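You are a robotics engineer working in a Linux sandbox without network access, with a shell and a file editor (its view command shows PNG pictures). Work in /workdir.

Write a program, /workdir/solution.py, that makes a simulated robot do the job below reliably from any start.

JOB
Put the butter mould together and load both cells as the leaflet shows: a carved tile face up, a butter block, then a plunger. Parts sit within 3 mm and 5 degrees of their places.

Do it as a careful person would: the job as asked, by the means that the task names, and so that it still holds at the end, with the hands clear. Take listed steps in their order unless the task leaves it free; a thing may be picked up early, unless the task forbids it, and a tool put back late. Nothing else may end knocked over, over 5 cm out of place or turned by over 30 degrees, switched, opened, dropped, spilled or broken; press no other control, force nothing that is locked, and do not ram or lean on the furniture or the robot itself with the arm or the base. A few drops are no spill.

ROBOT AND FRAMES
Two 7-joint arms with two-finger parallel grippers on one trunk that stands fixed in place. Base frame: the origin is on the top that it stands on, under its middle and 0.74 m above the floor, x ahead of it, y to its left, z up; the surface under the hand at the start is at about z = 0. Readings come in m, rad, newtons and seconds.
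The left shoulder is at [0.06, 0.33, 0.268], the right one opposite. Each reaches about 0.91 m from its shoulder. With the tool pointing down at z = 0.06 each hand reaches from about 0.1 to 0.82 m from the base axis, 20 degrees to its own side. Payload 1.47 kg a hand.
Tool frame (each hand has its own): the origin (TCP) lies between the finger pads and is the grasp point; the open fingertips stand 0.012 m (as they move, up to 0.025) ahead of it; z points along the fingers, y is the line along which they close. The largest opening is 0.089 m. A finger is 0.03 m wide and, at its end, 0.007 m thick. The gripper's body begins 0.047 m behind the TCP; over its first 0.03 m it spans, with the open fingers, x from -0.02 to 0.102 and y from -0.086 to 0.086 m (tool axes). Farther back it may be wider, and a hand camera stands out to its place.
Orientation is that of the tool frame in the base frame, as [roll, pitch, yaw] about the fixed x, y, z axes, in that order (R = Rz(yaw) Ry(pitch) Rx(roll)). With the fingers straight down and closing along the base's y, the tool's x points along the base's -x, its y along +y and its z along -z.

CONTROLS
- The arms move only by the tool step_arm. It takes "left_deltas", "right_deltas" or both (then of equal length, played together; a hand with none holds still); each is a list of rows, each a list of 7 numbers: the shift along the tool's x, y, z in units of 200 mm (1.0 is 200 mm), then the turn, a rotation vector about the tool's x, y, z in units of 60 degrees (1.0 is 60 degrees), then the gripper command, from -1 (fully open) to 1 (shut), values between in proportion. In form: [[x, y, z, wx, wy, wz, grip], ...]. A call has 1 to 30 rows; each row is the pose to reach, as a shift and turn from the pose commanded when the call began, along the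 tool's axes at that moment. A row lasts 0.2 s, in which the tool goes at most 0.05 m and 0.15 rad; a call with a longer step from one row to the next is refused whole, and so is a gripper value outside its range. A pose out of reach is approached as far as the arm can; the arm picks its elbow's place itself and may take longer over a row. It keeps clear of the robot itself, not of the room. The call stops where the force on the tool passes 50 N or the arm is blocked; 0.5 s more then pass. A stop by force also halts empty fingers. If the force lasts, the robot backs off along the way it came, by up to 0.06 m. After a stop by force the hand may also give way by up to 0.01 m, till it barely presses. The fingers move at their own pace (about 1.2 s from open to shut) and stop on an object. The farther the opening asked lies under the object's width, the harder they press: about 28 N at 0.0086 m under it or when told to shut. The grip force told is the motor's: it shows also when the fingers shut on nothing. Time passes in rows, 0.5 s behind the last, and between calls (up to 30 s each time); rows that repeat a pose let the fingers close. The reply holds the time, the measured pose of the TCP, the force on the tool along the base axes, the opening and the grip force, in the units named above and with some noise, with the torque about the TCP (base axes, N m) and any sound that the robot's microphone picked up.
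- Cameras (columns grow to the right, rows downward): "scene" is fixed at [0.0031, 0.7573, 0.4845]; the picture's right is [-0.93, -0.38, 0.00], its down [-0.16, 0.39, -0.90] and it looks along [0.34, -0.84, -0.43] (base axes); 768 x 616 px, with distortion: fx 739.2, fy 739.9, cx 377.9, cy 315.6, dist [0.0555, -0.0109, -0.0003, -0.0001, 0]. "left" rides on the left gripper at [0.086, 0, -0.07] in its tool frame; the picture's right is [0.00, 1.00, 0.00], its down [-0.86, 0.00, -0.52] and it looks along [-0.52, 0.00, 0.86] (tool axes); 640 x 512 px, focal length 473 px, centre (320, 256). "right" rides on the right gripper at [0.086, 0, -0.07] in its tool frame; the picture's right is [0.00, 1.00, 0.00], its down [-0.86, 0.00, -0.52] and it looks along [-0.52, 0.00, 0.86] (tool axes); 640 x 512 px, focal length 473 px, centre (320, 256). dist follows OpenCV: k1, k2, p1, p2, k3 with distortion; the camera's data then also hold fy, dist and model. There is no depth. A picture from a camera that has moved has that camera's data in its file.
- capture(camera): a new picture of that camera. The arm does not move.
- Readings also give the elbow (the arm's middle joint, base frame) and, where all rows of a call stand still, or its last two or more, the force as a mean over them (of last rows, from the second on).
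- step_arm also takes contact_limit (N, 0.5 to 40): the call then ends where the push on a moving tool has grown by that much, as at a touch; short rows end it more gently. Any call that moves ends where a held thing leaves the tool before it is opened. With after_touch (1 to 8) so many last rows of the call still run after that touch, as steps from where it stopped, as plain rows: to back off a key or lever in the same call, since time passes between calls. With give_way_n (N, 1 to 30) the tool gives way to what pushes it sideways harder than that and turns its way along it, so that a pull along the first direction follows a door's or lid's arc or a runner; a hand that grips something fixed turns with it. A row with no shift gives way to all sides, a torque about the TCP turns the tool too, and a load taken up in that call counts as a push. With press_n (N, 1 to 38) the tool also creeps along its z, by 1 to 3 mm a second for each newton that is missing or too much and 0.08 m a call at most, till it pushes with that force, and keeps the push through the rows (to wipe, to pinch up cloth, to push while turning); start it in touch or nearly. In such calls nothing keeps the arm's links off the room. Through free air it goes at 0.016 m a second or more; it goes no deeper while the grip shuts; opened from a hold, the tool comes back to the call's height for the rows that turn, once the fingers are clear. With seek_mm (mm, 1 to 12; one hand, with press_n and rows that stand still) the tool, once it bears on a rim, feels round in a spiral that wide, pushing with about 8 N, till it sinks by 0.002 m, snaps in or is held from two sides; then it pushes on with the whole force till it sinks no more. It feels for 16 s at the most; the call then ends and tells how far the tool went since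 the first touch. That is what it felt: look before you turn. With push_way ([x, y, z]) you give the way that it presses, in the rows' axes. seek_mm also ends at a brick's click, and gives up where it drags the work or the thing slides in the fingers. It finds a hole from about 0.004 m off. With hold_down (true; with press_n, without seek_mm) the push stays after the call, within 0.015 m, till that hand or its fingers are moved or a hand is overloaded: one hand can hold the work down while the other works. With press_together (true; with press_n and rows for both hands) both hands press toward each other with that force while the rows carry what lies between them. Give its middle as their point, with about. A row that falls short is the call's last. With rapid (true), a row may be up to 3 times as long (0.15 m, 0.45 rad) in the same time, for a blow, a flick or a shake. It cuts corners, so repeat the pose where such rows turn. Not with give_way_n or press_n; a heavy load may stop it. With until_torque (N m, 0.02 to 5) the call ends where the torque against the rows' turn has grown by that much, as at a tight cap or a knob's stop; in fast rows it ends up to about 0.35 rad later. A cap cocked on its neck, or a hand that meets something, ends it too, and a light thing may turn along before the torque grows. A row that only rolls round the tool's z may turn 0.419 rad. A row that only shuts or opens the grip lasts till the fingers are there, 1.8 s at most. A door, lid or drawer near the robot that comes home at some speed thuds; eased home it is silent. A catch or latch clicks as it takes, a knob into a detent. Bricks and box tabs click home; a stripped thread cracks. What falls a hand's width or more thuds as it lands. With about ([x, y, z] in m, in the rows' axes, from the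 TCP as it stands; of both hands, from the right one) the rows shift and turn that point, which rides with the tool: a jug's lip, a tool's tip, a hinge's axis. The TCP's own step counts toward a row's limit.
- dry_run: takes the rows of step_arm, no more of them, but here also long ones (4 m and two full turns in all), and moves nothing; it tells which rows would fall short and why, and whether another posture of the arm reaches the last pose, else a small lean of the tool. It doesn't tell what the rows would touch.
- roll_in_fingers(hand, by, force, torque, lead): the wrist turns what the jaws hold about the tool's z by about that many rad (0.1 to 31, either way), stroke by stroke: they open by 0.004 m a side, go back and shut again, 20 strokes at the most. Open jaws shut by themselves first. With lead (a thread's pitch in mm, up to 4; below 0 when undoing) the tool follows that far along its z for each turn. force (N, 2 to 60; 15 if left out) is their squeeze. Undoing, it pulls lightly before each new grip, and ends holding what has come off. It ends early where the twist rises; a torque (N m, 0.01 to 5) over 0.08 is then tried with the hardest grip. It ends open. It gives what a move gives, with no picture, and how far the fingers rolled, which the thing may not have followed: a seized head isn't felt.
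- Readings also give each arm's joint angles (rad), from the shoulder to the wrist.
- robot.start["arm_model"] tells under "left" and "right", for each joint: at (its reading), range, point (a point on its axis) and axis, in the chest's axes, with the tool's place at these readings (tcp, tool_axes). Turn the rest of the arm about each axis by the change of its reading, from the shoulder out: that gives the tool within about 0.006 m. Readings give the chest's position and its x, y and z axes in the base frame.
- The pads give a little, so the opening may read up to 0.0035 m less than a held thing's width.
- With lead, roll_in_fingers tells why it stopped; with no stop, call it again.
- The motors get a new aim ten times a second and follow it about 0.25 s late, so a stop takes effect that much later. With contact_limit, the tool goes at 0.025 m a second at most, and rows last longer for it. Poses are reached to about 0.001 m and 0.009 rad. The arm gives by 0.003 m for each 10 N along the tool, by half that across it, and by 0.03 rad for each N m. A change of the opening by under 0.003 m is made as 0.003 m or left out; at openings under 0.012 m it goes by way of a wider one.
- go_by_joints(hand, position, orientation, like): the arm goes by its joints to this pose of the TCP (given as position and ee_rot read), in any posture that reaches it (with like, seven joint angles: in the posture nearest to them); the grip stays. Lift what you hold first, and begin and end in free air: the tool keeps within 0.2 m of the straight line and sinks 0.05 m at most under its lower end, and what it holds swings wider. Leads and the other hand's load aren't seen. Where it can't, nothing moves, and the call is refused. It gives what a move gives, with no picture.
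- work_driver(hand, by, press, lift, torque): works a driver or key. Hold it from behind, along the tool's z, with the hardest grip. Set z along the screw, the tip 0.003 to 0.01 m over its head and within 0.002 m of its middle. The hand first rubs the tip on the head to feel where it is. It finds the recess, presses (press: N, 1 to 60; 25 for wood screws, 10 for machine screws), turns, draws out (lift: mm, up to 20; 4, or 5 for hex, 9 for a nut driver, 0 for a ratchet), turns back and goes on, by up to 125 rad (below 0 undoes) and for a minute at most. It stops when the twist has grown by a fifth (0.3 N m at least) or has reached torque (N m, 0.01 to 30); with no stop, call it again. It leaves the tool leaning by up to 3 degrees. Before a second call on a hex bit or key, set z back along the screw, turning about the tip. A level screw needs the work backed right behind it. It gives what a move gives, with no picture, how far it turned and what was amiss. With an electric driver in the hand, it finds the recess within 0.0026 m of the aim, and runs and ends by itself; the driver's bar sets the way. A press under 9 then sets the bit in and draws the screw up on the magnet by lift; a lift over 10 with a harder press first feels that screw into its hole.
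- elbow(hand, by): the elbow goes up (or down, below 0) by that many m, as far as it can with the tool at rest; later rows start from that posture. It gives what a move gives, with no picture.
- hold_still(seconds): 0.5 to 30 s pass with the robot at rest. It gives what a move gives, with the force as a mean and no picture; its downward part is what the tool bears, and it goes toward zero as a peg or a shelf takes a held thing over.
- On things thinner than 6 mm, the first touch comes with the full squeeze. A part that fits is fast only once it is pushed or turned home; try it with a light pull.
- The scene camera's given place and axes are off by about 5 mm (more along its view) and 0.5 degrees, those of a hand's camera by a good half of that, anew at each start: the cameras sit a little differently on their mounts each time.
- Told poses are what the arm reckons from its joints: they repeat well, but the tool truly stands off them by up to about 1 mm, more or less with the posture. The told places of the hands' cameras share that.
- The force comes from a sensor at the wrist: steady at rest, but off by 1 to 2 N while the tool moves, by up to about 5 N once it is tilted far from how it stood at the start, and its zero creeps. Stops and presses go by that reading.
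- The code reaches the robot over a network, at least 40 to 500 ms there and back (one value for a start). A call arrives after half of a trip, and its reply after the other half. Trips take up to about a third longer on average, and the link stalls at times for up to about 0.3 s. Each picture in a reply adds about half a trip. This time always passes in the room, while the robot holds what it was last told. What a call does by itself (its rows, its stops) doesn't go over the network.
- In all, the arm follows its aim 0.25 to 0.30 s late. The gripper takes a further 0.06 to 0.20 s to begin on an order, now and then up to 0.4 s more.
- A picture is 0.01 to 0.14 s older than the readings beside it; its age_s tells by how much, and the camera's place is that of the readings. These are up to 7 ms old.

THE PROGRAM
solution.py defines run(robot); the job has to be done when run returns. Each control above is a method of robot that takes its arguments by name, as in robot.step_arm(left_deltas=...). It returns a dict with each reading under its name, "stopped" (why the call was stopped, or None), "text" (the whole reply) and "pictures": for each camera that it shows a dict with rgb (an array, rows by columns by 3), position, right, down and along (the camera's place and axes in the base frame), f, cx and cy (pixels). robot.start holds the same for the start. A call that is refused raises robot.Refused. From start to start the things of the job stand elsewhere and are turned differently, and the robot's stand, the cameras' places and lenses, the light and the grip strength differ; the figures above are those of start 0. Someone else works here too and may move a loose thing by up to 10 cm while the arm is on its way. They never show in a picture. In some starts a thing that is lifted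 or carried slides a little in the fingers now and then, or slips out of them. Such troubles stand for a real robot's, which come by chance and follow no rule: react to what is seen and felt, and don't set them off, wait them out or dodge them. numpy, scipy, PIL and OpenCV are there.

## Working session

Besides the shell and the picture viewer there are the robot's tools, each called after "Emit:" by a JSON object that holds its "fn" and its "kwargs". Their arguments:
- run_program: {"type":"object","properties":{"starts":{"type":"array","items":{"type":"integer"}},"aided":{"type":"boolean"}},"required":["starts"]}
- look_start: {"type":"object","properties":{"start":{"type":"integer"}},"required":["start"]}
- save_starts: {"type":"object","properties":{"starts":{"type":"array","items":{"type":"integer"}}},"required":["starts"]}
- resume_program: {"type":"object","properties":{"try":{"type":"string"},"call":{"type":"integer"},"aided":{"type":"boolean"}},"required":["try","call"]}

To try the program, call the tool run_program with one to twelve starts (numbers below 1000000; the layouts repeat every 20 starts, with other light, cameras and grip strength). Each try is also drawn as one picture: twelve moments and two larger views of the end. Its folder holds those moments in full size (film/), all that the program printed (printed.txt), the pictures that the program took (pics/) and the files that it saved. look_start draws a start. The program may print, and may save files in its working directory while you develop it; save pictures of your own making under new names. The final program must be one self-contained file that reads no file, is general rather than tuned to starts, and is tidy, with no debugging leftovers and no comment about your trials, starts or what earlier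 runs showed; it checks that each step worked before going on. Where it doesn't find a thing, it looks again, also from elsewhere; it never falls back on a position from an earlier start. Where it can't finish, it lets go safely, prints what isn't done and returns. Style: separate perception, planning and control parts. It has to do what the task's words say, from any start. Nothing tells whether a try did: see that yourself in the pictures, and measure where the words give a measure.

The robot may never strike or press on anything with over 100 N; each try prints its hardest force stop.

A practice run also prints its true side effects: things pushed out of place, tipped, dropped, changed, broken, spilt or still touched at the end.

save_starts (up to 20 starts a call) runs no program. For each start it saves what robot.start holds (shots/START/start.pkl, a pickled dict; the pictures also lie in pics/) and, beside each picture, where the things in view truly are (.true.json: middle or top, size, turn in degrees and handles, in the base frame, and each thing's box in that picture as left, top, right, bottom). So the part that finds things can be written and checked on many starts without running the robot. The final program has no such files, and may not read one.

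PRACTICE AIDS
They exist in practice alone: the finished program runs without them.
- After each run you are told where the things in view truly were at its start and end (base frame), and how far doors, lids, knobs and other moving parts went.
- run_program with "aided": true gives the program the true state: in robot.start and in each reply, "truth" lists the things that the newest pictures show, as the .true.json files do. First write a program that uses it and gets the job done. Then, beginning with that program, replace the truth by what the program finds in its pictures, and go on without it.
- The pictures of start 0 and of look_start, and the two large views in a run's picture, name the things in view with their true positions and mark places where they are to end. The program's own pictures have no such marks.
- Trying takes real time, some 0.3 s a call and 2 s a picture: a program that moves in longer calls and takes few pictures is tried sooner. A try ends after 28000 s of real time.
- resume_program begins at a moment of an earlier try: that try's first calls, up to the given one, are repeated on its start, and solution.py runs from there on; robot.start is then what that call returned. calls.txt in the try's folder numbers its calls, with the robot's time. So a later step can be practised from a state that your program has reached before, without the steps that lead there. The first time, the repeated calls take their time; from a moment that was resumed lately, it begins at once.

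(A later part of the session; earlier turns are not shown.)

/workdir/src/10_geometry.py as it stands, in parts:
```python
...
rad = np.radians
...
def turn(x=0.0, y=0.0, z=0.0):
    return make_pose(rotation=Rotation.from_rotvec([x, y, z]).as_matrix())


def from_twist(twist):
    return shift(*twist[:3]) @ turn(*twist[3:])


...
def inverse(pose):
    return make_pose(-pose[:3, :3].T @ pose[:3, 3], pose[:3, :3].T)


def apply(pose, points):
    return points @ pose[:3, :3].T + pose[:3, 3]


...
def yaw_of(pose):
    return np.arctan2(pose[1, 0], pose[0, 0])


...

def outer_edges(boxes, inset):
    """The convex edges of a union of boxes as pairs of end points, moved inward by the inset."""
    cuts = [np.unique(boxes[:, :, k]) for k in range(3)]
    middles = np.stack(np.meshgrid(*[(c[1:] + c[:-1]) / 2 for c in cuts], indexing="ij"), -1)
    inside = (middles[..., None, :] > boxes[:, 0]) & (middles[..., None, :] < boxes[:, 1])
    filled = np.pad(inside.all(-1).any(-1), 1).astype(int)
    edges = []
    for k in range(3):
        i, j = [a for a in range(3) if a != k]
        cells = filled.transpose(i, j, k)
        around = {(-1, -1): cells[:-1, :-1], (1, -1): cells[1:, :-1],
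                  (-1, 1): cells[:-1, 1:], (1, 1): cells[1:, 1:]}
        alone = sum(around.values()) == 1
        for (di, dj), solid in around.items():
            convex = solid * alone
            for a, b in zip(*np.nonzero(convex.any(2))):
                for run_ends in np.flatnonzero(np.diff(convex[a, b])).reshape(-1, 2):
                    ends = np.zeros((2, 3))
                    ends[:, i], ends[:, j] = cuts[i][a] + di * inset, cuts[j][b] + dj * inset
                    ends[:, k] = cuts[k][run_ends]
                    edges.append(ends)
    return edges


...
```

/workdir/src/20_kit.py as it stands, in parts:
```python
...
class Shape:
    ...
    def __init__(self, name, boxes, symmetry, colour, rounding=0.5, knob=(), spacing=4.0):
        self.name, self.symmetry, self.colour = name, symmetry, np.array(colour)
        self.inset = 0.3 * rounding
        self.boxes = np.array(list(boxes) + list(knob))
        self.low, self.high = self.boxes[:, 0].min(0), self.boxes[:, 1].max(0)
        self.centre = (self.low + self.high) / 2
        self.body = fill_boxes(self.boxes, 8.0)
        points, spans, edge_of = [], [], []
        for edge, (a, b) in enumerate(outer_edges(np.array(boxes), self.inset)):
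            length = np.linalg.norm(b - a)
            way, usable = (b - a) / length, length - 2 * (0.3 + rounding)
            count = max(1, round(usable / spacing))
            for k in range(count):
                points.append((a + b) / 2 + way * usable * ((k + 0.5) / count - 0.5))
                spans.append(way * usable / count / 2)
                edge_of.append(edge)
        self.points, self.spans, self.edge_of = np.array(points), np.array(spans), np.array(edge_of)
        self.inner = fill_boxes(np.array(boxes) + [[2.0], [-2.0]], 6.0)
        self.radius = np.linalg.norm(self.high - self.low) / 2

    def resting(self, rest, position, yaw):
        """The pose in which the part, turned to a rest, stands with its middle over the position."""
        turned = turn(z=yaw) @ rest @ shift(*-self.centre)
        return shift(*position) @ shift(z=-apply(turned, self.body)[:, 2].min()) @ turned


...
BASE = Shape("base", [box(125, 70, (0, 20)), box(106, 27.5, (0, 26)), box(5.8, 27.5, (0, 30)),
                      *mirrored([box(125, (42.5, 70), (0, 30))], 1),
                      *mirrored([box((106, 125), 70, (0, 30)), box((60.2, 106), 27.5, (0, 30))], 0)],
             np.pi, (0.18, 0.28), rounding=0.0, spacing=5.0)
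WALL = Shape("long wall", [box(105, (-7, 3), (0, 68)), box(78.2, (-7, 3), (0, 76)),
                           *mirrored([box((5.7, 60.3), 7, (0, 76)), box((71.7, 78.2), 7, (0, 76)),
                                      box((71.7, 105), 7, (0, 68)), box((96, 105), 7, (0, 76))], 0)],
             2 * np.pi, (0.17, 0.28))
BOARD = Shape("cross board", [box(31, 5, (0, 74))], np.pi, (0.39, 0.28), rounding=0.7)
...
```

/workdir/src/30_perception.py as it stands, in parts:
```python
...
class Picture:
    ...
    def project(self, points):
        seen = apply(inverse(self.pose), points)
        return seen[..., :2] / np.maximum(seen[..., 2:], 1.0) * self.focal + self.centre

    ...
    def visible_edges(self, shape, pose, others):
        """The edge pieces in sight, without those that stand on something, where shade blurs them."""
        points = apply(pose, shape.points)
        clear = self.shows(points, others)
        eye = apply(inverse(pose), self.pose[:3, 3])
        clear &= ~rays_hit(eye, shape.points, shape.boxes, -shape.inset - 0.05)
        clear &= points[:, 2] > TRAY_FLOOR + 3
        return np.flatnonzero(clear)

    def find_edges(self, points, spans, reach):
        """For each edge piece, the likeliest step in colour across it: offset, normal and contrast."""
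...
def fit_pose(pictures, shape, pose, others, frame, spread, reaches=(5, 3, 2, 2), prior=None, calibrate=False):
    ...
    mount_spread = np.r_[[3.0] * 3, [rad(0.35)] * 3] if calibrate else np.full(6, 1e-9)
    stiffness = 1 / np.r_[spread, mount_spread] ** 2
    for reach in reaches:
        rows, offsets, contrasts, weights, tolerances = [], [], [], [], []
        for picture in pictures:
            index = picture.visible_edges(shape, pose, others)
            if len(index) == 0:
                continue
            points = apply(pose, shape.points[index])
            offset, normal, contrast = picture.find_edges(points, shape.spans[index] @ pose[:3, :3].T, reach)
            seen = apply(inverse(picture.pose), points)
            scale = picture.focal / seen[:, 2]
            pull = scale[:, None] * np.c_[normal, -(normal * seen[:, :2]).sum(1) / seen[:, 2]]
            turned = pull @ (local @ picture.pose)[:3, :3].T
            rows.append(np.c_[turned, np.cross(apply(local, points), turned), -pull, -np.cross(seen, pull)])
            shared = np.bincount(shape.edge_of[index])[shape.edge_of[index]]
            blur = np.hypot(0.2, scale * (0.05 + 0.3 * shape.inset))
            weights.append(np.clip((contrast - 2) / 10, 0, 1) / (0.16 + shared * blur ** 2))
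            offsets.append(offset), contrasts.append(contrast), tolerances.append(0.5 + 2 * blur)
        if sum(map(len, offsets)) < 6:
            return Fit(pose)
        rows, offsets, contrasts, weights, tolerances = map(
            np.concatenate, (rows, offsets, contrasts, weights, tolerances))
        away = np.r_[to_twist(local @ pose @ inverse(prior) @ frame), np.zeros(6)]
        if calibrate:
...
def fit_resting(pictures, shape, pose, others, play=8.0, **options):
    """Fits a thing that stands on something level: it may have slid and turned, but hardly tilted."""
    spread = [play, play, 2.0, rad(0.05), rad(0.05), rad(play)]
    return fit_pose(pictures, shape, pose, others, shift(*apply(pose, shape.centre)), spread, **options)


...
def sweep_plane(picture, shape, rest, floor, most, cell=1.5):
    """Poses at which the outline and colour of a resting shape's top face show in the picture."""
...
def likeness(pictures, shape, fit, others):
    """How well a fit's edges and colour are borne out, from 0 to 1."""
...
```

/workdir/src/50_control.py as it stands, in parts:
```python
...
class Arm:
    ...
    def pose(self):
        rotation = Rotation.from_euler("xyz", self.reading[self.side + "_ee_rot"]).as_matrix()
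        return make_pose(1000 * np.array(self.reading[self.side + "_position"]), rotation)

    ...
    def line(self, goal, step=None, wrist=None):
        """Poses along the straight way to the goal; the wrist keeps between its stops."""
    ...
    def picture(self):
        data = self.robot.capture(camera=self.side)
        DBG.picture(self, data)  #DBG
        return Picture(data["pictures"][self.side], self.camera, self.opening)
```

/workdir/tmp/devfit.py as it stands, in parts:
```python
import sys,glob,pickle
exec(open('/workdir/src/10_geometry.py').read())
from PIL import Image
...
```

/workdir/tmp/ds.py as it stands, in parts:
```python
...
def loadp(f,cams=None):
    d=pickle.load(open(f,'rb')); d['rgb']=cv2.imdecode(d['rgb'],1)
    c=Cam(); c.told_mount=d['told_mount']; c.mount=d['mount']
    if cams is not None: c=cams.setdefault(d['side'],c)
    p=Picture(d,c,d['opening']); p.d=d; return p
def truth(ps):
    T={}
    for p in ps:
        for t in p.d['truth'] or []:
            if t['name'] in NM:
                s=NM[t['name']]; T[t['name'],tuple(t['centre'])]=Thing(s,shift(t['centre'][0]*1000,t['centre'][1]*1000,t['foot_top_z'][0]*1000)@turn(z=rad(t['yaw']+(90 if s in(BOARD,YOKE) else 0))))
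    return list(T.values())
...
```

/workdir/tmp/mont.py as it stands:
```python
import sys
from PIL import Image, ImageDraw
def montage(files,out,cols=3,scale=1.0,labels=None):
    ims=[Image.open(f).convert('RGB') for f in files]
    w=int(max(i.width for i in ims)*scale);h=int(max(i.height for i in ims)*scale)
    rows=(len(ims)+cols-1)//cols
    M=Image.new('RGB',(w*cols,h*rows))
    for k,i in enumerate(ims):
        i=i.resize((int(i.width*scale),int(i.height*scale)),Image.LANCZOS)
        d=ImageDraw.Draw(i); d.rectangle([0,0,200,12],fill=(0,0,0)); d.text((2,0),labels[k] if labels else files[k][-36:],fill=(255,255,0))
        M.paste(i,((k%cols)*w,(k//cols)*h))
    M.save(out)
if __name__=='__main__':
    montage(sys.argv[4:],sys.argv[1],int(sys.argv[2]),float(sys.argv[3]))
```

```bash
cd /workdir; cat src/60_job.py; cat tmp/build.sh tmp/dbg.py tmp/ds.py tmp/show.py
```

```text
# ------------------------------------------------------------------- the job

class Trouble(Exception):
    """A step did not work."""


def tw(pose):  #DBG
    return (to_twist(pose) * [1, 1, 1, 57.3, 57.3, 57.3]).round(2)  #DBG


class Job:
    def __init__(self, robot):
        self.arms = {side: Arm(robot, side) for side in ("left", "right")}
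        self.base = None
        self.loose = []
        self.seated = []

    def things(self, *without):
        return [t for t in [self.base, *self.loose, *self.seated] if t is not None and t not in without]

    def park(self, arm):
        arm.rise_to(230)
        arm.travel(hand_pose((300, 420 * arm.sign, 290), rad(70) * arm.sign))

    def overview(self, arm, spots):
        pictures = []
        for x, y in spots:
            arm.travel(viewpoint(arm.camera, (x, y, 0), 430, arm.sign * rad(90), 0))
            pictures.append(arm.picture())
        return pictures

    def calibrate(self, arm, earlier):
        pictures = []
        spot = self.base.pose[:3, 3] + [0, 0, 240]
        for wrist in rad([50, 140, 230]):
            arm.travel(hand_pose(spot, arm.azimuth(spot) + arm.sign * wrist))
            pictures.append(arm.picture())
        arm.travel(viewpoint(arm.camera, self.base.centre, 320, arm.azimuth(spot) + arm.sign * rad(110), 0))
        pictures.append(arm.picture())
        pose = calibrate(pictures, self.base)
        if pose is None:
            raise Trouble("calibration")
        self.base.pose = pose

    def survey(self):
        left, right = self.arms["left"], self.arms["right"]
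        right_pictures = self.overview(right, [(330, -500)])
        left_pictures = self.overview(left, [(330, 30), (330, 210), (330, 400)])
        right_pictures += self.overview(right, [(330, -320), (330, -130)])
        self.base = [t for p in (right_pictures[-1], left_pictures[0]) for t in detect([p], BASE, [], 1, floor=0.0)][0]
        self.calibrate(right, right_pictures)
        self.park(right)
        self.calibrate(left, left_pictures)
        self.park(left)
        for shape, count in KIT.items():
            if shape is not BASE:
                pictures = left_pictures if HANDLING[shape].side == "left" else right_pictures
                self.loose += detect(pictures, shape, self.things(), count)
        print('survey', [(t.shape.name[-4:], t.pose[:3, 3].round(1).tolist(), round(float(t.score), 2)) for t in self.loose])  #DBG

    def move_base(self, pose):
        change = pose @ inverse(self.base.pose)
        for thing in [self.base, *self.seated]:
            thing.pose = change @ thing.pose

    def fly(self, arm, goal, hang, reach, without=()):
        """Up, over and down to the goal, with what hangs below the TCP clear of everything."""
        height = height_to_pass(arm.aim[:3, 3], goal[:3, 3], reach, self.things(*without)) + hang + 22
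        above = shift(z=max(0, height - goal[2, 3])) @ goal
        return arm.rise_to(height, 20) and arm.travel(above) and (above[2, 3] - goal[2, 3] < 0.1 or arm.move(goal, 20))

    def pick(self, arm, thing, place):
        shape, handling = thing.shape, HANDLING[thing.shape]
        others = self.things(thing)
        grasp = choose_grasp(arm, thing, place, others)
        arm.opening_asked = handling.width + 2 * handling.gaps[0]
        self.fly(arm, shift(z=handling.depth + 25) @ thing.pose @ grasp, 25, 60)
        DBG.tag = 'hover'  #DBG
        fit = fit_resting([arm.picture()], shape, thing.pose, others, reaches=(10, 6, 4, 3, 3))
        print('   hover', tw(inverse(thing.pose) @ fit.pose), round(fit.support, 2), fit.count)  #DBG
        if fit.support < 0.6:
            raise Trouble("not there")
        thing.pose = fit.pose
        arm.move(shift(z=handling.depth + 5) @ thing.pose @ grasp, 15)
        if arm.feel(thing.pose @ grasp, 3, 5):
            raise Trouble("touched")
        DBG.tag = 'down'  #DBG
        fit = fit_resting([arm.picture()], shape, thing.pose, others, play=2, reaches=(9, 6, 4, 3, 3))
        print('   down', tw(inverse(thing.pose) @ fit.pose), round(fit.support, 2), fit.count)  #DBG
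        if fit.support < 0.6:
            raise Trouble("not there")
        thing.pose = fit.pose
        arm.set_opening(max(0, handling.width - handling.squeeze))
        print('   shut', round(arm.opening, 1), arm.reading[arm.side + '_gripper_force'], arm.force, tw(inverse(thing.pose @ grasp) @ arm.pose))  #DBG
        off = to_twist(inverse(grasp) @ inverse(thing.pose) @ arm.pose) * [1, 0, 1, 0, 1, shape is PLUNGER]
        self.loose.remove(thing)
        return inverse(grasp @ from_twist(off))

    def target(self, picture, held, place):
        """Where the held part has to go, by the mould as this picture shows it."""
        fit = fit_resting([picture], BASE, self.base.pose, self.seated + [held], play=3, reaches=(8, 5, 3, 2, 2))
        print('   base', tw(inverse(self.base.pose) @ fit.pose), round(fit.support, 2), fit.count)  #DBG
        if fit.support < 0.6:
            raise Trouble("base not there")
        self.move_base(fit.pose)
        if held.shape not in (BOARD, YOKE):
            return self.base.pose @ place
        ends = []
        for wall in [t for t in self.seated if t.shape is WALL]:
            spread = [0.7, 0.5, 0.3, rad(0.7), rad(0.1), rad(0.3)]
            fit = fit_pose([picture], WALL, wall.pose, self.things(wall) + [held], wall.pose, spread, (5, 3, 2, 2))
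            wall.pose = fit.pose
            relative = inverse(self.base.pose) @ wall.pose
            print('   wall', tw(relative), round(fit.support, 2), fit.count)  #DBG
            ends.append(apply(relative, np.array([place[0, 3] * np.sign(relative[0, 0]), 0, 76])))
        low, high = sorted(ends, key=lambda end: end[1])
        middle, way = (low + high) / 2, high - low
        return self.base.pose @ shift(middle[0], middle[1], place[2, 3]) @ turn(z=np.arctan2(way[1], way[0]))

    def put(self, arm, shape, in_hand, place):
        handling = HANDLING[shape]
        seat = min(seatings(shape, place, in_hand), key=lambda p: wrist_strain(arm, self.base.pose @ p @ inverse(in_hand)))
        spin = inverse(place) @ seat
        hang = apply(in_hand, shape.body)[:, 2].max()
        self.fly(arm, shift(z=handling.entry + 12) @ self.base.pose @ seat @ inverse(in_hand), hang, shape.radius + 15)
        corners = shape.body[shape.body[:, 2] < 0.1]
        for attempt in range(4):
            DBG.tag = 'over'  #DBG
            picture = arm.picture()
            fit = fit_held(picture, shape, in_hand, self.things())
            in_hand = fit.pose
            held = Thing(shape, picture.tool @ in_hand)
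            target = self.target(picture, held, place) @ spin
            goal = target @ inverse(in_hand)

            def misfit(tool):
                misses = apply(inverse(target) @ tool @ in_hand, corners) - corners
                return (np.abs(misses[:, :2]) / (0.55 * handling.play)).max()

            arm.settle(shift(z=handling.entry + 3) @ goal, misfit)
            lined_up = shift(z=goal[2, 3] - arm.pose[2, 3]) @ arm.pose
            touched = arm.feel(shift(z=handling.entry - 3) @ lined_up, 1.0, 3)
            if not touched and shape is BUTTER:
                arm.feel(shift(z=97 + fingertip_reach(50) - lined_up[2, 3]) @ lined_up, 3, 3)
                break
            if not touched:
                if handling.entry > 10:
                    touched = arm.feel(shift(z=4) @ lined_up, 4, 6)
                touched = touched or arm.feel(shift(z=-3) @ lined_up, 1.0, 4)
            error = inverse(target) @ arm.pose @ in_hand
            print('   down to', tw(error), touched, arm.force)  #DBG
            if error[2, 3] < 1.5:
                break
            arm.move(shift(z=handling.entry + 8) @ goal, 10)
        else:
            raise Trouble("does not go in")
        arm.set_opening(handling.width + 2 * handling.gaps[1])
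        print('   open', round(arm.opening, 1), arm.force)  #DBG
        arm.move(shift(z=15) @ arm.aim, 4)
        arm.move(shift(z=40) @ arm.aim, 15)
        thing = Thing(shape, target)
        DBG.tag = 'check'  #DBG
        picture = arm.picture()
        fit = fit_resting([picture], BASE, self.base.pose, self.seated + [thing], play=3, reaches=(8, 5, 3, 2, 2))
        self.move_base(fit.pose)
        fit = fit_pose([picture], shape, target, self.things(), target, [2, 2, 2, rad(2), rad(2), rad(3)], (8, 5, 3, 2, 2))
        print('   check', tw(inverse(self.base.pose @ seat) @ fit.pose), round(fit.support, 2), fit.count)  #DBG
        self.seated.append(thing)

    def run(self):
        self.survey()
        working = None
        for shape, places in leaflet_steps():
            arm = self.arms[HANDLING[shape].side]
            if working not in (None, arm):
                self.park(working)
            working = arm
            for place in places:
                print(shape.name, 'at', arm.reading['clock'], 'picture', DBG.n)  #DBG
                thing = min((t for t in self.loose if t.shape is shape), key=lambda t: np.linalg.norm(t.centre - self.base.centre))
                in_hand = self.pick(arm, thing, self.base.pose @ place)
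                self.put(arm, shape, in_hand, place)
        self.overview(working, [self.base.pose[:2, 3]])
        self.park(working)


def run(robot):
    try:
        Job(robot).run()
    except Trouble as trouble:
        print("not done:", trouble)
#!/bin/bash
cd /workdir; cat src/[0-9]*.py "$@" > solution.py; python3 -c "import ast;ast.parse(open('solution.py').read())"; wc -l solution.py


import pickle, time
class _Dbg:
    n = 0; t0 = time.time(); tag = ''; save = True
    def picture(self, arm, data):
        d = dict(data['pictures'][arm.side]); d['side'] = arm.side; d['opening'] = arm.opening; d['truth'] = data.get('truth'); d['tag'] = self.tag
        d['told_mount'] = arm.camera.told_mount; d['mount'] = arm.camera.mount
        self.n += 1
        if self.save:
            d['rgb'] = cv2.imencode('.png', d['rgb'])[1]
            pickle.dump(d, open(f'p{self.n:03d}.pkl', 'wb'))
DBG = _Dbg()
import glob,pickle,sys,time
exec(''.join(open(f).read() for f in sorted(glob.glob('/workdir/src/[1-4]*.py'))))
from PIL import Image
np.set_printoptions(suppress=True,linewidth=200,precision=2)
NM={'mould base':BASE,'long mould wall':WALL,'cross board':BOARD,'mould yoke':YOKE,'carved tile':TILE,'butter block':BUTTER,'butter plunger':PLUNGER}
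class Cam: pass
def loadp(f,cams=None):
    d=pickle.load(open(f,'rb')); d['rgb']=cv2.imdecode(d['rgb'],1)
    c=Cam(); c.told_mount=d['told_mount']; c.mount=d['mount']
    if cams is not None: c=cams.setdefault(d['side'],c)
    p=Picture(d,c,d['opening']); p.d=d; return p
def truth(ps):
    T={}
    for p in ps:
        for t in p.d['truth'] or []:
            if t['name'] in NM:
                s=NM[t['name']]; T[t['name'],tuple(t['centre'])]=Thing(s,shift(t['centre'][0]*1000,t['centre'][1]*1000,t['foot_top_z'][0]*1000)@turn(z=rad(t['yaw']+(90 if s in(BOARD,YOKE) else 0))))
    return list(T.values())
def draw(p,things,s=1.0):
    im=cv2.resize(p.d['rgb'],None,fx=s,fy=s,interpolation=cv2.INTER_CUBIC)
    for t in things:
        i=p.visible_edges(t.shape,t.pose,[o for o in things if o is not t])
        if not len(i): continue
        P=apply(t.pose,t.shape.points[i]); S=t.shape.spans[i]@t.pose[:3,:3].T*.4
        for a,b in zip(p.project(P-S),p.project(P+S)): cv2.line(im,tuple((((a+.5)*s-.5)*16).astype(int)),tuple((((b+.5)*s-.5)*16).astype(int)),(0,255,255),1,cv2.LINE_AA,4)
    return im
import sys,glob,pickle,cv2; sys.path.insert(0,'/workdir/tmp')
from PIL import Image
from mont import montage
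r=glob.glob('/workdir/runs/'+sys.argv[1]+'*')[0]; out=[];lab=[]
for n in sys.argv[4:]:
    d=pickle.load(open(f'{r}/p{int(n):03d}.pkl','rb')); k=len(out)
    Image.fromarray(cv2.imdecode(d['rgb'],1)).save(f'/workdir/tmp/e{k}.png'); out.append(f'/workdir/tmp/e{k}.png'); lab.append(n+' '+d['tag'])
montage(out,'/workdir/tmp/m1.png',int(sys.argv[2]),float(sys.argv[3]),lab)
```

```bash
cd /workdir; cat runs/009_start0/printed.txt | cut -c1-220; cat runs/009_start0/calls.txt | tail -30; ls runs/009_start0
```

```text
calibrated [ 0.93 -1.18 -1.36 -0.04 -0.   -0.26] 0.99 [ 394.3 -106.3   -1.1]
calibrated [ 0.1   0.67  4.56 -0.09 -0.13 -0.22] 0.98 [ 393.6 -105.6   -0.4]
survey [('tile', [417.3, -285.4, 2.5], 0.96), ('tile', [307.4, -281.3, 2.5], 0.92), ('wall', [402.6, 256.0, 3.4], 0.91), ('wall', [356.4, 237.1, 3.3], 0.86), ('oard', [309.7, 99.3, 3.2], 0.95), ('oard', [272.0, 191.9, 3.
carved tile at 45.1 picture 14
   hover [ 0.15  0.46  0.64 -0.    0.    0.39] 0.97 58
   down [-0.   -0.47 -0.13  0.    0.   -0.12] 0.83 58
   shut 52.4 26.1 [0.7 0.  0.5] [ 0.78 -0.01 -0.18 -0.03  0.   -0.02]
   held firm [ 0.99 -0.02 -0.37  0.    0.01 -0.06] 0.72 54
   held loose [ 1.33 -0.05 -0.38 -0.   -0.63  0.13] 0.78 54
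   base [ 0.18 -0.75 -0.68 -0.01  0.   -0.23] 0.94 152
   settled 1 0.64
   stopped: stopped in row 5 (right hand): the force on the tool changed by as much as was asked; the commanded pose now lies on the row's line, as far along as the tool got [ 361.6 -112.3   54.6] [ 0.1 -0.2  0.3] 52.4
   down to [-0.48  0.29  0.57 -0.05 -0.19 -0.12] True [ 0.1 -0.2  0.3]
   open 62.4 [ 0.4 -0.1 -0.3]
   check [-0.27 -0.1   0.31 -0.16  0.4  -0.36] 0.92 60
carved tile at 103.5 picture 18
   hover [ 0.12 -0.08  0.58 -0.    0.    0.24] 0.98 58
   down [-0.18  0.12 -0.21 -0.    0.   -0.15] 0.93 58
   shut 52.4 25.3 [ 0.2 -0.2  0.5] [ 0.23  0.3   0.05 -0.03  0.   -0.43]
   held firm [ 0.71  0.13 -0.39  0.01  0.   -0.41] 0.74 54
   held loose [ 0.86  0.1  -0.59  0.01 -0.08 -0.37] 0.71 54
   base [-0.19  0.01 -0.05 -0.   -0.01  0.07] 0.98 115
   settled 0 0.37
   stopped: stopped in row 3 (right hand): the force on the tool changed by as much as was asked; the commanded pose now lies on the row's line, as far along as the tool got [425.9 -99.8  54.2] [0.3 0.  0.5] 52.4
   down to [ 0.19 -0.17  0.47 -0.18  0.02 -0.06] True [0.3 0.  0.5]
   open 62.4 [0.2 0.  0. ]
   check [-0.36 -0.36  0.57  0.13  0.29 -0.64] 0.92 60
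long wall at 71.2 picture 22
   hover [-0.05  0.65  0.16 -0.   -0.   -0.01] 0.8 124
   down [-0.05 -0.12 -0.5  -0.   -0.   -0.16] 0.86 77
   shut 13.9 27.7 [0.6 0.  0.4] [ 0.39 -0.59 -1.26 -0.11  0.2  -0.29]
   held firm [-0.23  0.18 -0.22  0.01  0.01 -0.19] 0.63 57
   held loose [-1.1   0.13 -0.9   0.02 -2.12  0.06] 0.9 60
   base [-0.18  0.91  0.93 -0.01  0.    0.18] 0.99 124
   settled 7 1.03
   stopped: stopped in row 6 (left hand): the force on the tool changed by as much as was asked; the commanded pose now lies on the row's line, as far along as the tool got [ 400.2 -139.8  102. ] [ 0.1  0.2 -0.9] 13.9
   down to [0.15 0.34 7.36 0.1  0.08 0.03] True [ 0.1  0.2 -0.9]
   held firm [-0.03 -0.12 -0.07  0.06 -0.04 -0.03] 0.79 57
   held loose [-0.42 -0.15 -0.71  0.02 -1.17  0.1 ] 0.73 59
   base [-0.16 -0.06  0.05 -0.   -0.01 -0.03] 0.99 120
   settled 4 0.52
   stopped: stopped in row 11 (left hand): the force on the tool changed by as much as was asked; the commanded pose now lies on the row's line, as far along as the tool got [ 400.  -139.7   94. ] [0.7 0.4 0. ] 13.9
   down to [ 0.36  0.36 -0.63  0.04 -0.07  0.04] True [0.7 0.4 0. ]
   open 25.7 [0.5 0.1 0.4]
   check [-0.44  0.11 -0.28 -0.03  0.02 -0.21] 0.98 122
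long wall at 199.5 picture 27
   hover [ 0.28 -0.81  0.05  0.   -0.    0.1 ] 0.81 124
   down [-0.14  0.05 -0.43 -0.    0.   -0.04] 0.49 76
not done: not there
94 167.6 s step_arm
95 168.9 s step_arm
96 170.1 s step_arm
97 171.4 s step_arm
98 172.5 s step_arm
99 173.8 s step_arm
100 176.2 s step_arm
101 177.7 s step_arm
102 177.9 s capture
103 179.5 s step_arm
104 180.5 s step_arm
105 181.8 s step_arm
106 182.9 s step_arm
107 184.2 s step_arm
108 185.2 s step_arm
109 186.5 s step_arm
110 187.6 s step_arm
111 188.9 s step_arm
112 191.0 s step_arm
113 194.3 s step_arm
114 195.9 s step_arm
115 197.8 s step_arm
116 199.5 s step_arm
117 199.8 s capture
118 203.9 s step_arm
119 205.2 s step_arm
120 205.5 s capture
121 207.2 s step_arm
122 210.2 s step_arm
123 210.5 s capture
calls.txt
film
film.png
p001.pkl
p002.pkl
p003.pkl
p004.pkl
p005.pkl
p006.pkl
p007.pkl
p008.pkl
p009.pkl
p010.pkl
p011.pkl
p012.pkl
p013.pkl
p014.pkl
p015.pkl
p016.pkl
p017.pkl
p018.pkl
p019.pkl
p020.pkl
p021.pkl
p022.pkl
p023.pkl
p024.pkl
p025.pkl
p026.pkl
p027.pkl
p028.pkl
p029.pkl
pics
printed.txt
solution.py
```

View /workdir/start0/pics/000_scene.png

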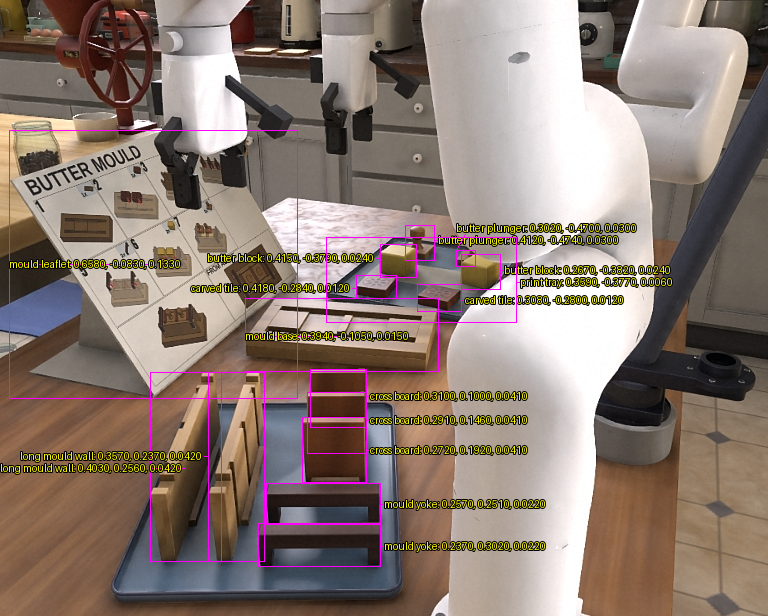

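```bash
cd /workdir; cat > tmp/t3.py <<'E'
import sys; sys.path.insert(0,'/workdir/tmp')
exec(open('/workdir/tmp/ds.py').read())
def residuals(p,shape,pose,others,s=2.0,reach=3):
    im=cv2.resize(p.d['rgb'],None,fx=s,fy=s,interpolation=cv2.INTER_CUBIC)
    i=p.visible_edges(shape,pose,others)
    P=apply(pose,shape.points[i]); S=shape.spans[i]@pose[:3,:3].T
    off,n,c=p.find_edges(P,S,reach)
    px=p.project(P); sc=p.focal/apply(inverse(p.pose),P)[:,2]
    tol=0.5+2*np.hypot(0.2,sc*(0.05+0.3*shape.inset))
    for a,b,o,nn,cc,t,q in zip(p.project(P-S*.6),p.project(P+S*.6),off,n,c,tol,px):
        col=(0,255,0) if abs(o)<t and cc>7 else ((0,0,255) if cc<=7 else (255,0,0))
        f=lambda v:tuple((((v+.5)*s-.5)*16).astype(int))
        cv2.line(im,f(a),f(b),col,1,cv2.LINE_AA,4)
    return im
if __name__=='__main__':
    cams={}
    R='/workdir/runs/009_start0/'
    ps=[loadp(R+f'p{n:03d}.pkl') for n in (28,29)]
    T=truth([loadp(R+'p003.pkl'),loadp(R+'p004.pkl')])
    w=[t for t in T if t.shape is WALL]
    print([t.pose[:3,3] for t in w])
    ims=[]
    for p in ps:
        t=max(w,key=lambda t:t.pose[0,3])
        best=max((fit_resting([p],WALL,t.pose@turn(z=a),[],reaches=(10,6,4,3,3)) for a in (0,np.pi)),key=lambda f:f.support)
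        print(best.support,best.count,best.pose[:3,3])
        ims.append(residuals(p,WALL,best.pose,[],1.6))
    Image.fromarray(np.hstack(ims)).save('/workdir/tmp/m1.png')
E
python3 tmp/t3.py
```

```text
[array([403., 256.,   4.]), array([357., 237.,   4.])]
0.8161676526069641 124 [401.99 255.39   3.45]
0.5258937478065491 76 [401.78 255.45   3.36]
```

View /workdir/tmp/m1.png

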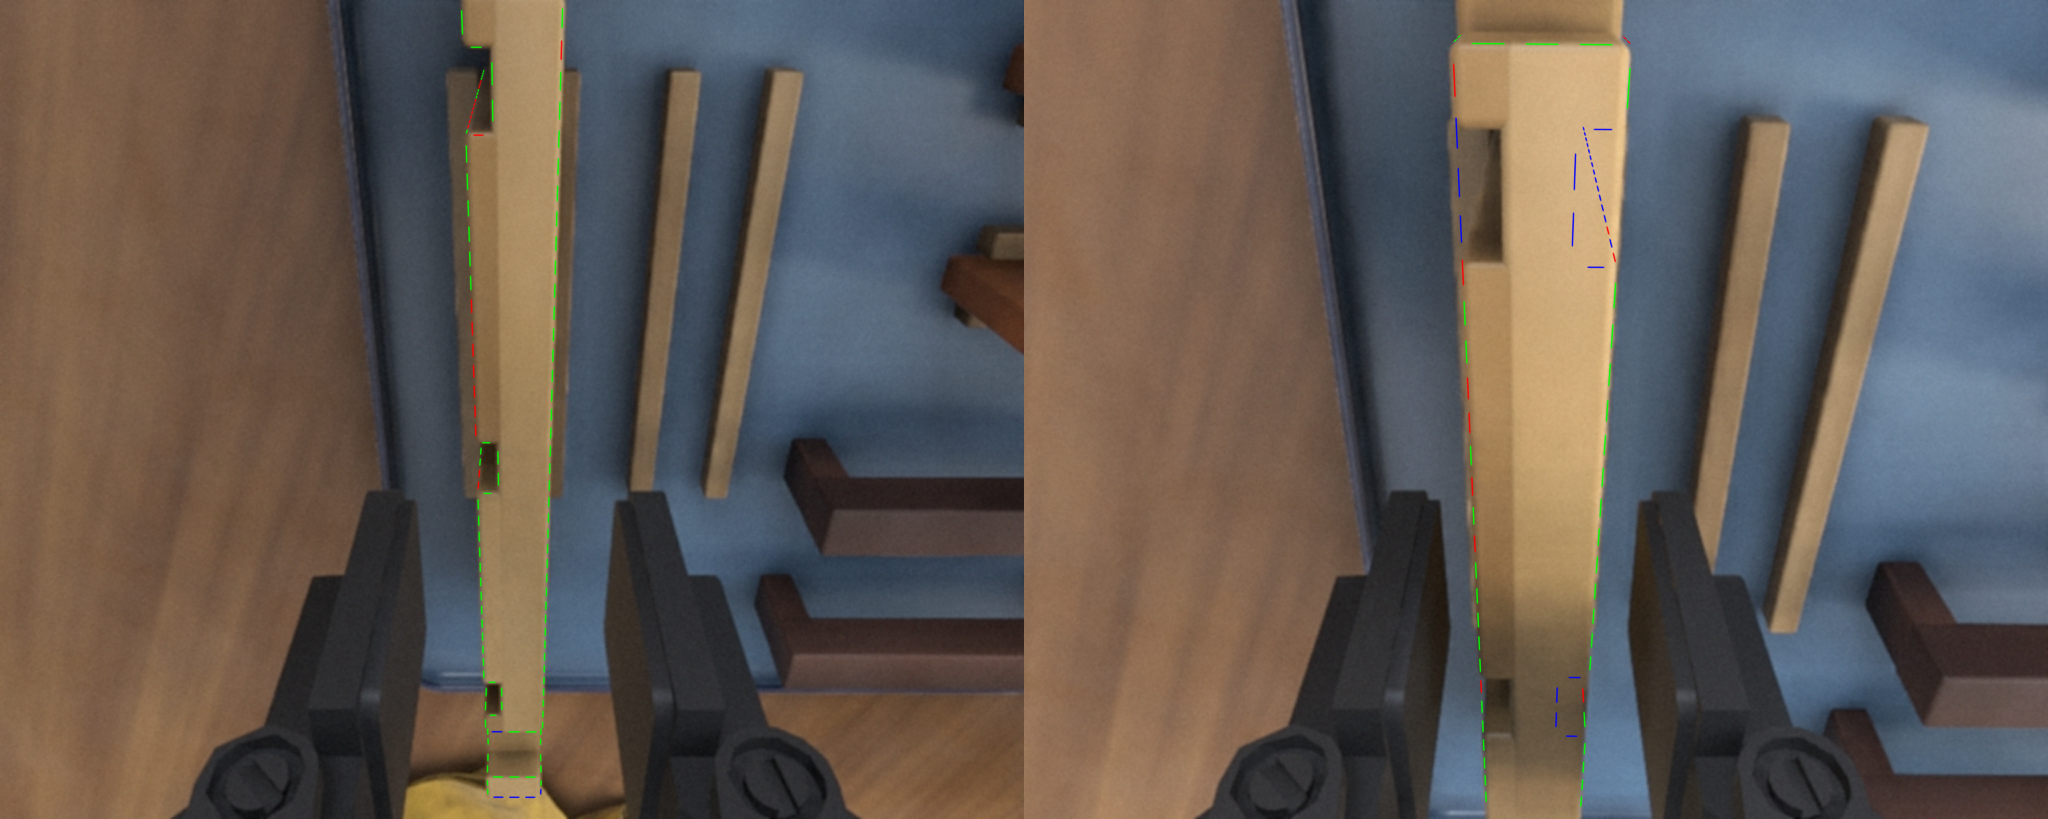

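```bash
cd /workdir; python3 - <<'E'
import re
def sub(f,a,b):
    s=open(f).read(); assert s.count(a)==1,(f,a,s.count(a)); open(f,'w').write(s.replace(a,b))
g='src/10_geometry.py'
sub(g,'''def outer_edges(boxes, inset):
    """The convex edges of a union of boxes as pairs of end points, moved inward by the inset."""''','''def outer_edges(boxes):
    """The convex edges of a union of boxes: both end points and the normals of both faces."""''')
sub(g,'''                    ends[:, i], ends[:, j] = cuts[i][a] + di * inset, cuts[j][b] + dj * inset
                    ends[:, k] = cuts[k][run_ends]
                    edges.append(ends)''','''                    ends[:, i], ends[:, j], ends[:, k] = cuts[i][a], cuts[j][b], cuts[k][run_ends]
                    edges.append((*ends, -np.eye(3)[[i, j]] * [[di], [dj]]))''')
k='src/20_kit.py'
sub(k,'''        self.inset = 0.3 * rounding
''','''        self.rounding = rounding
''')
sub(k,'''        points, spans, edge_of = [], [], []
        for edge, (a, b) in enumerate(outer_edges(np.array(boxes), self.inset)):''','''        pieces = []
        for edge, (a, b, faces) in enumerate(outer_edges(np.array(boxes))):''')
sub(k,'''            for k in range(count):
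                points.append((a + b) / 2 + way * usable * ((k + 0.5) / count - 0.5))
                spans.append(way * usable / count / 2)
                edge_of.append(edge)
        self.points, self.spans, self.edge_of = np.array(points), np.array(spans), np.array(edge_of)
''','''            pieces += [((a + b) / 2 + way * usable * ((k + 0.5) / count - 0.5), way * usable / count / 2, faces, edge)
                       for k in range(count)]
        self.points, self.spans, self.faces, self.edge_of = map(np.array, zip(*pieces))
''')
sub(k,'''    def resting(self''','''    def outline(self, eye, index):
        """Where rounded edge pieces show from the eye, and which of them lie between two faces in sight."""
        points, faces = self.points[index], self.faces[index]
        first, second = np.einsum("nfk,nk->fn", faces, eye - points)
        crease = (first > 0) & (second > 0)
        angle = np.where(crease, np.pi / 4, np.arctan2(np.abs(first), np.abs(second)))
        inward = np.c_[1 - np.cos(angle), 1 - np.sin(angle)]
        return points - self.rounding * np.einsum("nf,nfk->nk", inward, faces), crease

    def resting(self''')
sub(k,'''2 * np.pi, (0.17, 0.28))''','''2 * np.pi, (0.17, 0.28), rounding=0.8)''')
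p='src/30_perception.py'
sub(p,'''shape.boxes, -shape.inset - 0.05)''','''shape.boxes, -0.05)''')
sub(p,'''            points = apply(pose, shape.points[index])
            offset''','''            points, crease = shape.outline(apply(inverse(pose), picture.pose[:3, 3]), index)
            points = apply(pose, points)
            offset''')
sub(p,'''scale * (0.05 + 0.3 * shape.inset))''','''scale * (0.06 + shape.rounding * (0.05 + 0.15 * crease)))''')
E
sed -i 's/P=apply(pose,shape.points\[i\]); S=/P,cr=shape.outline(apply(inverse(pose),p.pose[:3,3]),i); P=apply(pose,P); S=/; s/sc\*(0.05+0.3\*shape.inset)/sc*(0.06+shape.rounding*(0.05+0.15*cr))/' tmp/t3.py
python3 tmp/t3.py
```

```text
[array([403., 256.,   4.]), array([357., 237.,   4.])]
0.8091506361961365 119 [401.97 255.3    3.69]
0.8172096610069275 72 [401.86 255.47   3.82]
```

View /workdir/tmp/m1.png

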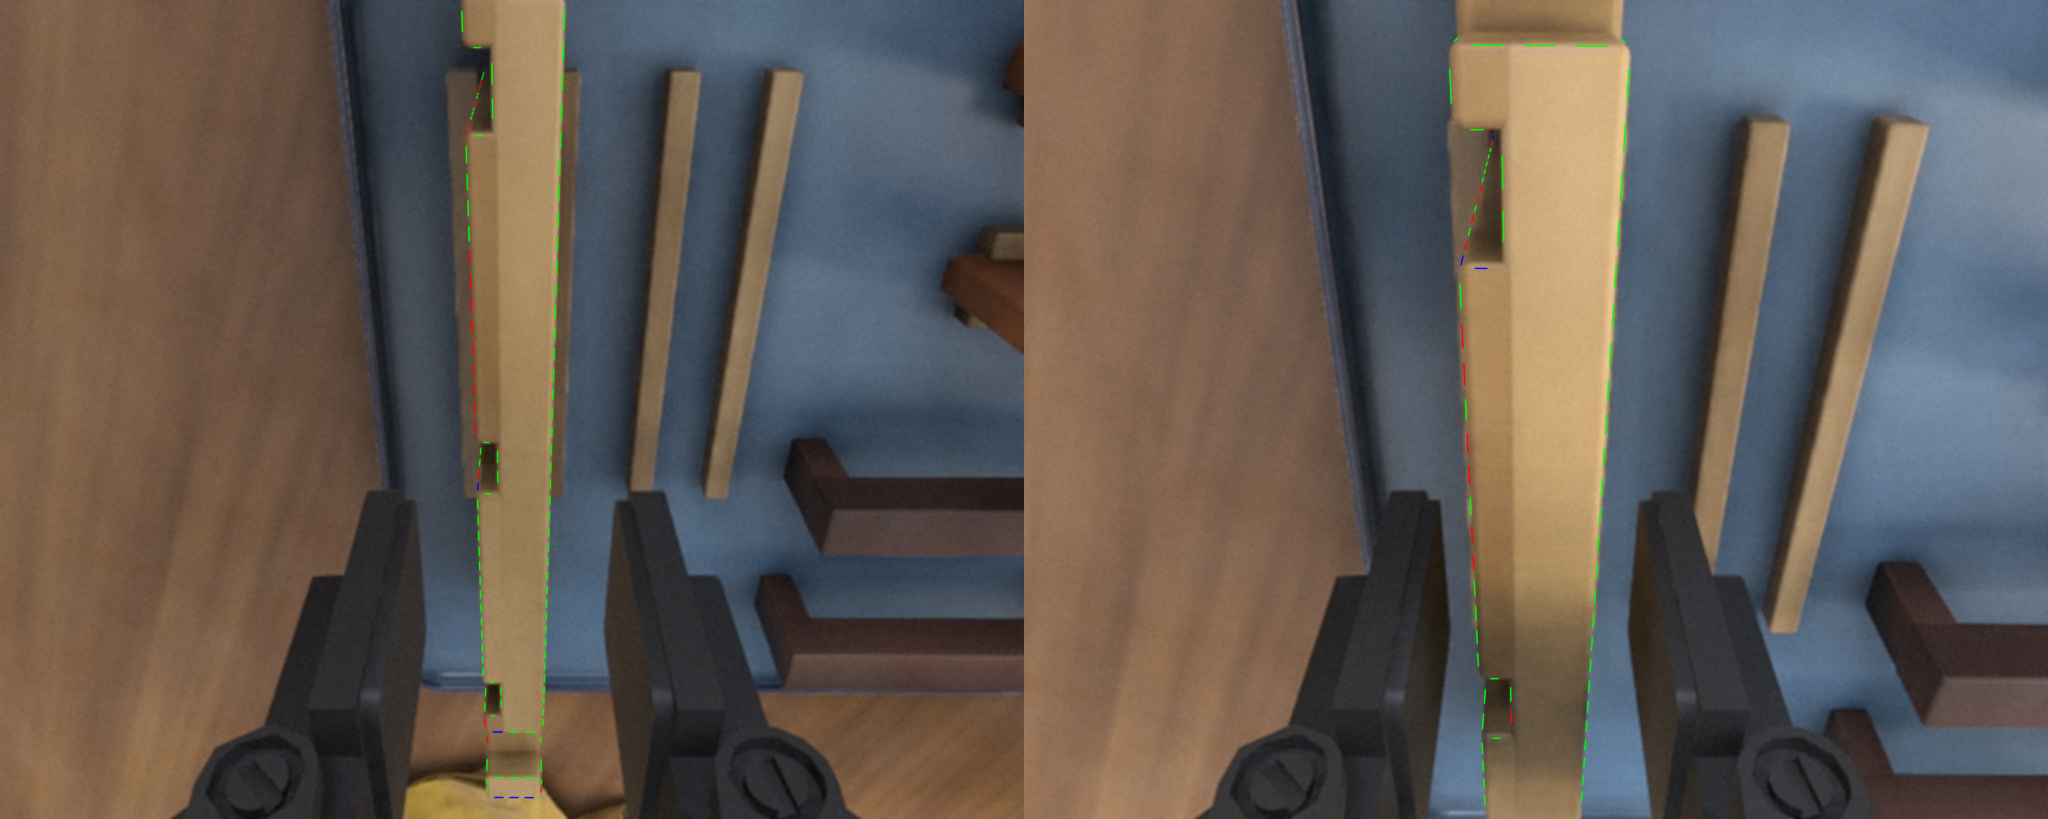

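```bash
cd /workdir; sed -i 's/if fit.support < 0.6:/if fit.support < 0.4:/' src/60_job.py; sed -i "s/print('   stopped:', self.reading\[\"stopped\"\]/print('   stopped:', self.reading[\"stopped\"][:75]/" src/50_control.py; tmp/build.sh tmp/dbg.py
```

```text
924 solution.py
```

Emit:
{"fn": "run_program", "kwargs": {"starts": [0], "aided": true}}

```text
start 0: the program ran to its end; ended at 79 s after 37 calls; force stops 0; side effects: none; picture: runs/010_start0/film.png
truly, at the start (base frame, m): mould base middle [0.394, -0.105, 0.015], turned 12.0 degrees; long mould wall middle [0.403, 0.256, 0.042], turned -68.0 degrees; long mould wall middle [0.357, 0.237, 0.042], turned 112.0 degrees; cross board middle [0.272, 0.192, 0.041], turned -68.0 degrees; cross board middle [0.291, 0.146, 0.041], turned -68.0 degrees; cross board middle [0.31, 0.1, 0.041], turned -68.0 degrees; mould yoke middle [0.237, 0.302, 0.022], turned -68.0 degrees; mould yoke middle [0.257, 0.251, 0.022], turned -68.0 degrees; carved tile middle [0.418, -0.284, 0.012], turned -88.0 degrees; butter block middle [0.415, -0.379, 0.024], turned -95.0 degrees; butter plunger middle [0.412, -0.474, 0.03], turned -92.0 degrees; carved tile middle [0.308, -0.28, 0.012], turned -97.0 degrees; butter block middle [0.267, -0.382, 0.024], turned 76.0 degrees; butter plunger middle [0.302, -0.47, 0.03], turned -87.0 degrees; mould leaflet middle [0.658, -0.083, 0.133], turned -88.0 degrees; print tray middle [0.359, -0.377, 0.006], turned -92.0 degrees
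truly, at the end (base frame, m): mould base middle [0.394, -0.105, 0.015], turned 12.0 degrees; long mould wall middle [0.403, 0.256, 0.042], turned -68.0 degrees; long mould wall middle [0.357, 0.237, 0.042], turned 112.0 degrees; cross board middle [0.272, 0.192, 0.041], turned -68.0 degrees; cross board middle [0.291, 0.146, 0.041], turned -68.0 degrees; cross board middle [0.31, 0.1, 0.041], turned -68.0 degrees; mould yoke middle [0.237, 0.302, 0.022], turned -68.0 degrees; mould yoke middle [0.257, 0.251, 0.022], turned -68.0 degrees; carved tile middle [0.405, -0.311, 0.012], turned -89.0 degrees; butter block middle [0.415, -0.379, 0.024], turned -95.0 degrees; butter plunger middle [0.412, -0.474, 0.03], turned -92.0 degrees; carved tile middle [0.308, -0.28, 0.012], turned -97.0 degrees; butter block middle [0.267, -0.382, 0.024], turned 76.0 degrees; butter plunger middle [0.302, -0.47, 0.03], turned -87.0 degrees; print tray middle [0.359, -0.377, 0.006], turned -92.0 degrees; mould leaflet middle [0.658, -0.083, 0.133], turned -88.0 degrees
calibrated [ 0.99 -1.15 -1.33 -0.02  0.   -0.3 ] 0.99 [ 394.3 -106.3   -1.1]
calibrated [-0.88 -0.17  4.16 -0.24 -0.01 -0.04] 0.97 [ 3.939e+02 -1.057e+02 -2.000e-01]
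survey [('tile', [307.5, -281.3, 2.4], 0.98), ('tile', [417.3, -285.2, 2.5], 0.96), ('wall', [356.7, 237.0, 3.8], 0.89), ('oard', [309.8, 99.5, 3.4], 1.0), ('oard', [291.2, 145.9, 3.8], 0.99), ('oard', [272.3, 192.3, 4.2], 0.99), ('yoke', [257.4, 251.4, 3.3], 0.91), ('yoke', [236.6, 302.2, 3.7], 0.83), ('lock', [414.4, -380.1, 1.4], 0.94), ('lock', [266.7, -382.8, 2.2], 0.87), ('nger', [410.8, -475.2, 2.0], 0.96), ('nger', [300.9, -471.3, 2.5], 0.91)]
carved tile at 45.1 picture 14
   hover [ 0.52  0.31 -0.64  0.   -0.   -1.42] 0.1 58
not done: not there
```

```bash
cd /workdir; cat tmp/t2.py; cat > tmp/t4.py <<'E'
exec(open('/workdir/tmp/ds.py').read())
R='/workdir/runs/010_start0/'
cams={}
last=loadp(R+'p014.pkl',cams)
ps=[loadp(R+f'p{n:03d}.pkl',cams) for n in (2,3,4)]
cams['left'].mount=cams['left'].told_mount@from_twist(np.array([-0.88,-0.17,4.16,rad(-.24),rad(-.01),rad(-.04)]))
T=truth(ps); base=[t for t in T if t.shape is BASE]
for p in ps:
    for pose in sweep_plane(p,WALL,np.eye(4),2,6):
        f=fit_resting([p],WALL,pose,base,reaches=(4,2.5,2))
        l=likeness([p],WALL,f,base)
        f2=fit_resting(ps,WALL,f.pose,base,reaches=(3,2,2))
        print(pose[:3,3].round(),round(np.degrees(yaw_of(pose))),f.pose[:3,3],round(f.support,2),f.count,round(l,2),round(likeness(ps,WALL,f2,base),2))
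    print()
Image.fromarray(np.hstack([p.d['rgb'] for p in ps])).save('/workdir/tmp/m1.png')
E
python3 tmp/t4.py
```

```text
exec(open('/workdir/tmp/ds.py').read())
for r in sorted(glob.glob('runs/00[78]_*'))[int(sys.argv[1])::2]:
    cams={};ps=[loadp(f,cams) for f in sorted(glob.glob(r+'/p*.pkl'))];th=truth(ps)
    t0=time.time(); known=[]; out=[]
    for s,n in ((BASE,1),(WALL,2),(BOARD,3),(YOKE,2),(TILE,2),(BUTTER,2),(PLUNGER,2)):
        side='left' if s in (WALL,BOARD,YOKE) or s is BASE and th[[t.shape for t in th].index(BASE)].pose[1,3]>-50 else 'right'
        F=detect([p for p in ps if p.d['side']==side],s,known,n+2)
        o=[]
        for f in F:
            e,t=min([(np.linalg.norm(t.centre-f.centre),t) for t in th if t.shape is s],key=lambda x:x[0])
            ey=np.degrees(wrap(yaw_of(f.pose)-yaw_of(t.pose),s.symmetry))
            o.append(f"{f.score:.2f}"+('' if e<7 and abs(ey)<3 else f'[X {e:.0f} {ey:.0f}]'))
        known+=F[:n]; out.append(s.name.split()[-1][:4]+' '+' '.join(o)+(' MISSING' if len(F)<n else ''))
    print(r[9:],f'{time.time()-t0:.0f}s',' | '.join(out))
[392. -56.   2.] 10 [391.64 -56.37   2.31] 0.3 215 0.29 0.28
[392. -56.   2.] -170 [391.84 -56.6    2.87] 0.43 160 0.42 0.42
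[383. -57.   2.] 12 [384.76 -57.74   1.94] 0.31 215 0.3 0.3
[383. -57.   2.] -168 [383.65 -57.99   4.54] 0.42 160 0.41 0.4
[ 425. -128.    2.] 10 [ 425.85 -127.56    3.21] 0.19 227 0.19 0.19
[ 425. -128.    2.] -170 [ 426.47 -128.15    2.17] 0.2 158 0.2 0.2
[367. -62.   2.] 12 [365.68 -61.85   1.62] 0.32 215 0.31 0.32
[367. -62.   2.] -168 [365.88 -62.2    1.13] 0.47 158 0.46 0.45
[ 398. -132.    2.] 12 [ 399.15 -130.56    2.86] 0.27 212 0.27 0.29
[ 398. -132.    2.] -168 [ 399.68 -130.92    1.86] 0.42 141 0.42 0.39
[ 410. -135.    2.] 8 [ 410.43 -135.51    0.5 ] 0.2 213 0.2 0.19
[ 410. -135.    2.] -172 [ 409.09 -134.9     2.56] 0.19 150 0.19 0.19

[356. 238.   2.] 111 [356.65 237.08   3.32] 0.94 263 0.91 0.89
[356. 238.   2.] -69 [356.72 237.14   3.64] 0.75 188 0.73 0.74
[401. 255.   2.] 111 [400.73 254.94   3.65] 0.36 263 0.36 0.42
[401. 255.   2.] -69 [400.55 254.86   3.75] 0.5 173 0.49 0.47
[397. 271.   2.] 111 [396.32 272.66   3.72] 0.37 271 0.37 0.39
[397. 271.   2.] -69 [396.37 272.66   3.84] 0.43 173 0.43 0.35
[352. 249.   2.] 113 [352.46 247.76   5.03] 0.64 271 0.63 0.56
[352. 249.   2.] -67 [352.41 247.61   5.39] 0.52 190 0.5 0.46
[347. 261.   2.] 113 [346.45 262.12   3.42] 0.52 263 0.5 0.48
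[347. 261.   2.] -67 [346.81 262.21   3.15] 0.47 188 0.45 0.45
[361. 226.   2.] 111 [361.4  226.2    2.28] 0.59 263 0.58 0.52
[361. 226.   2.] -69 [361.92 225.75   0.62] 0.44 197 0.43 0.45

[388. 289.   2.] 111 [389.13 289.46   2.11] 0.64 243 0.64 0.44
[388. 289.   2.] -69 [388.9  290.31   1.73] 0.49 175 0.49 0.43
[384. 306.   2.] 113 [382.71 304.82   2.09] 0.65 262 0.64 0.47
[384. 306.   2.] -67 [382.85 304.92   0.75] 0.61 194 0.6 0.46
[337. 288.   2.] 113 [336.43 286.33   0.89] 0.5 167 0.5 0.44
[337. 288.   2.] -67 [336.63 286.38   2.27] 0.47 243 0.47 0.41
[345. 268.   2.] 111 [344.7  267.72   1.98] 0.29 143 0.29 0.3
[345. 268.   2.] -69 [344.5  268.47   2.07] 0.32 219 0.31 0.28
[333. 298.   2.] 111 [331.78 297.99   2.63] 0.51 164 0.51 0.49
[333. 298.   2.] -69 [332.5  296.78   2.09] 0.43 241 0.43 0.39
[444. 507.   2.] 88 [445.1  508.13   2.22] 0.07 241 0.07 0.07
[444. 507.   2.] -92 [443.24 506.37   2.14] 0.12 153 0.11 0.1
```

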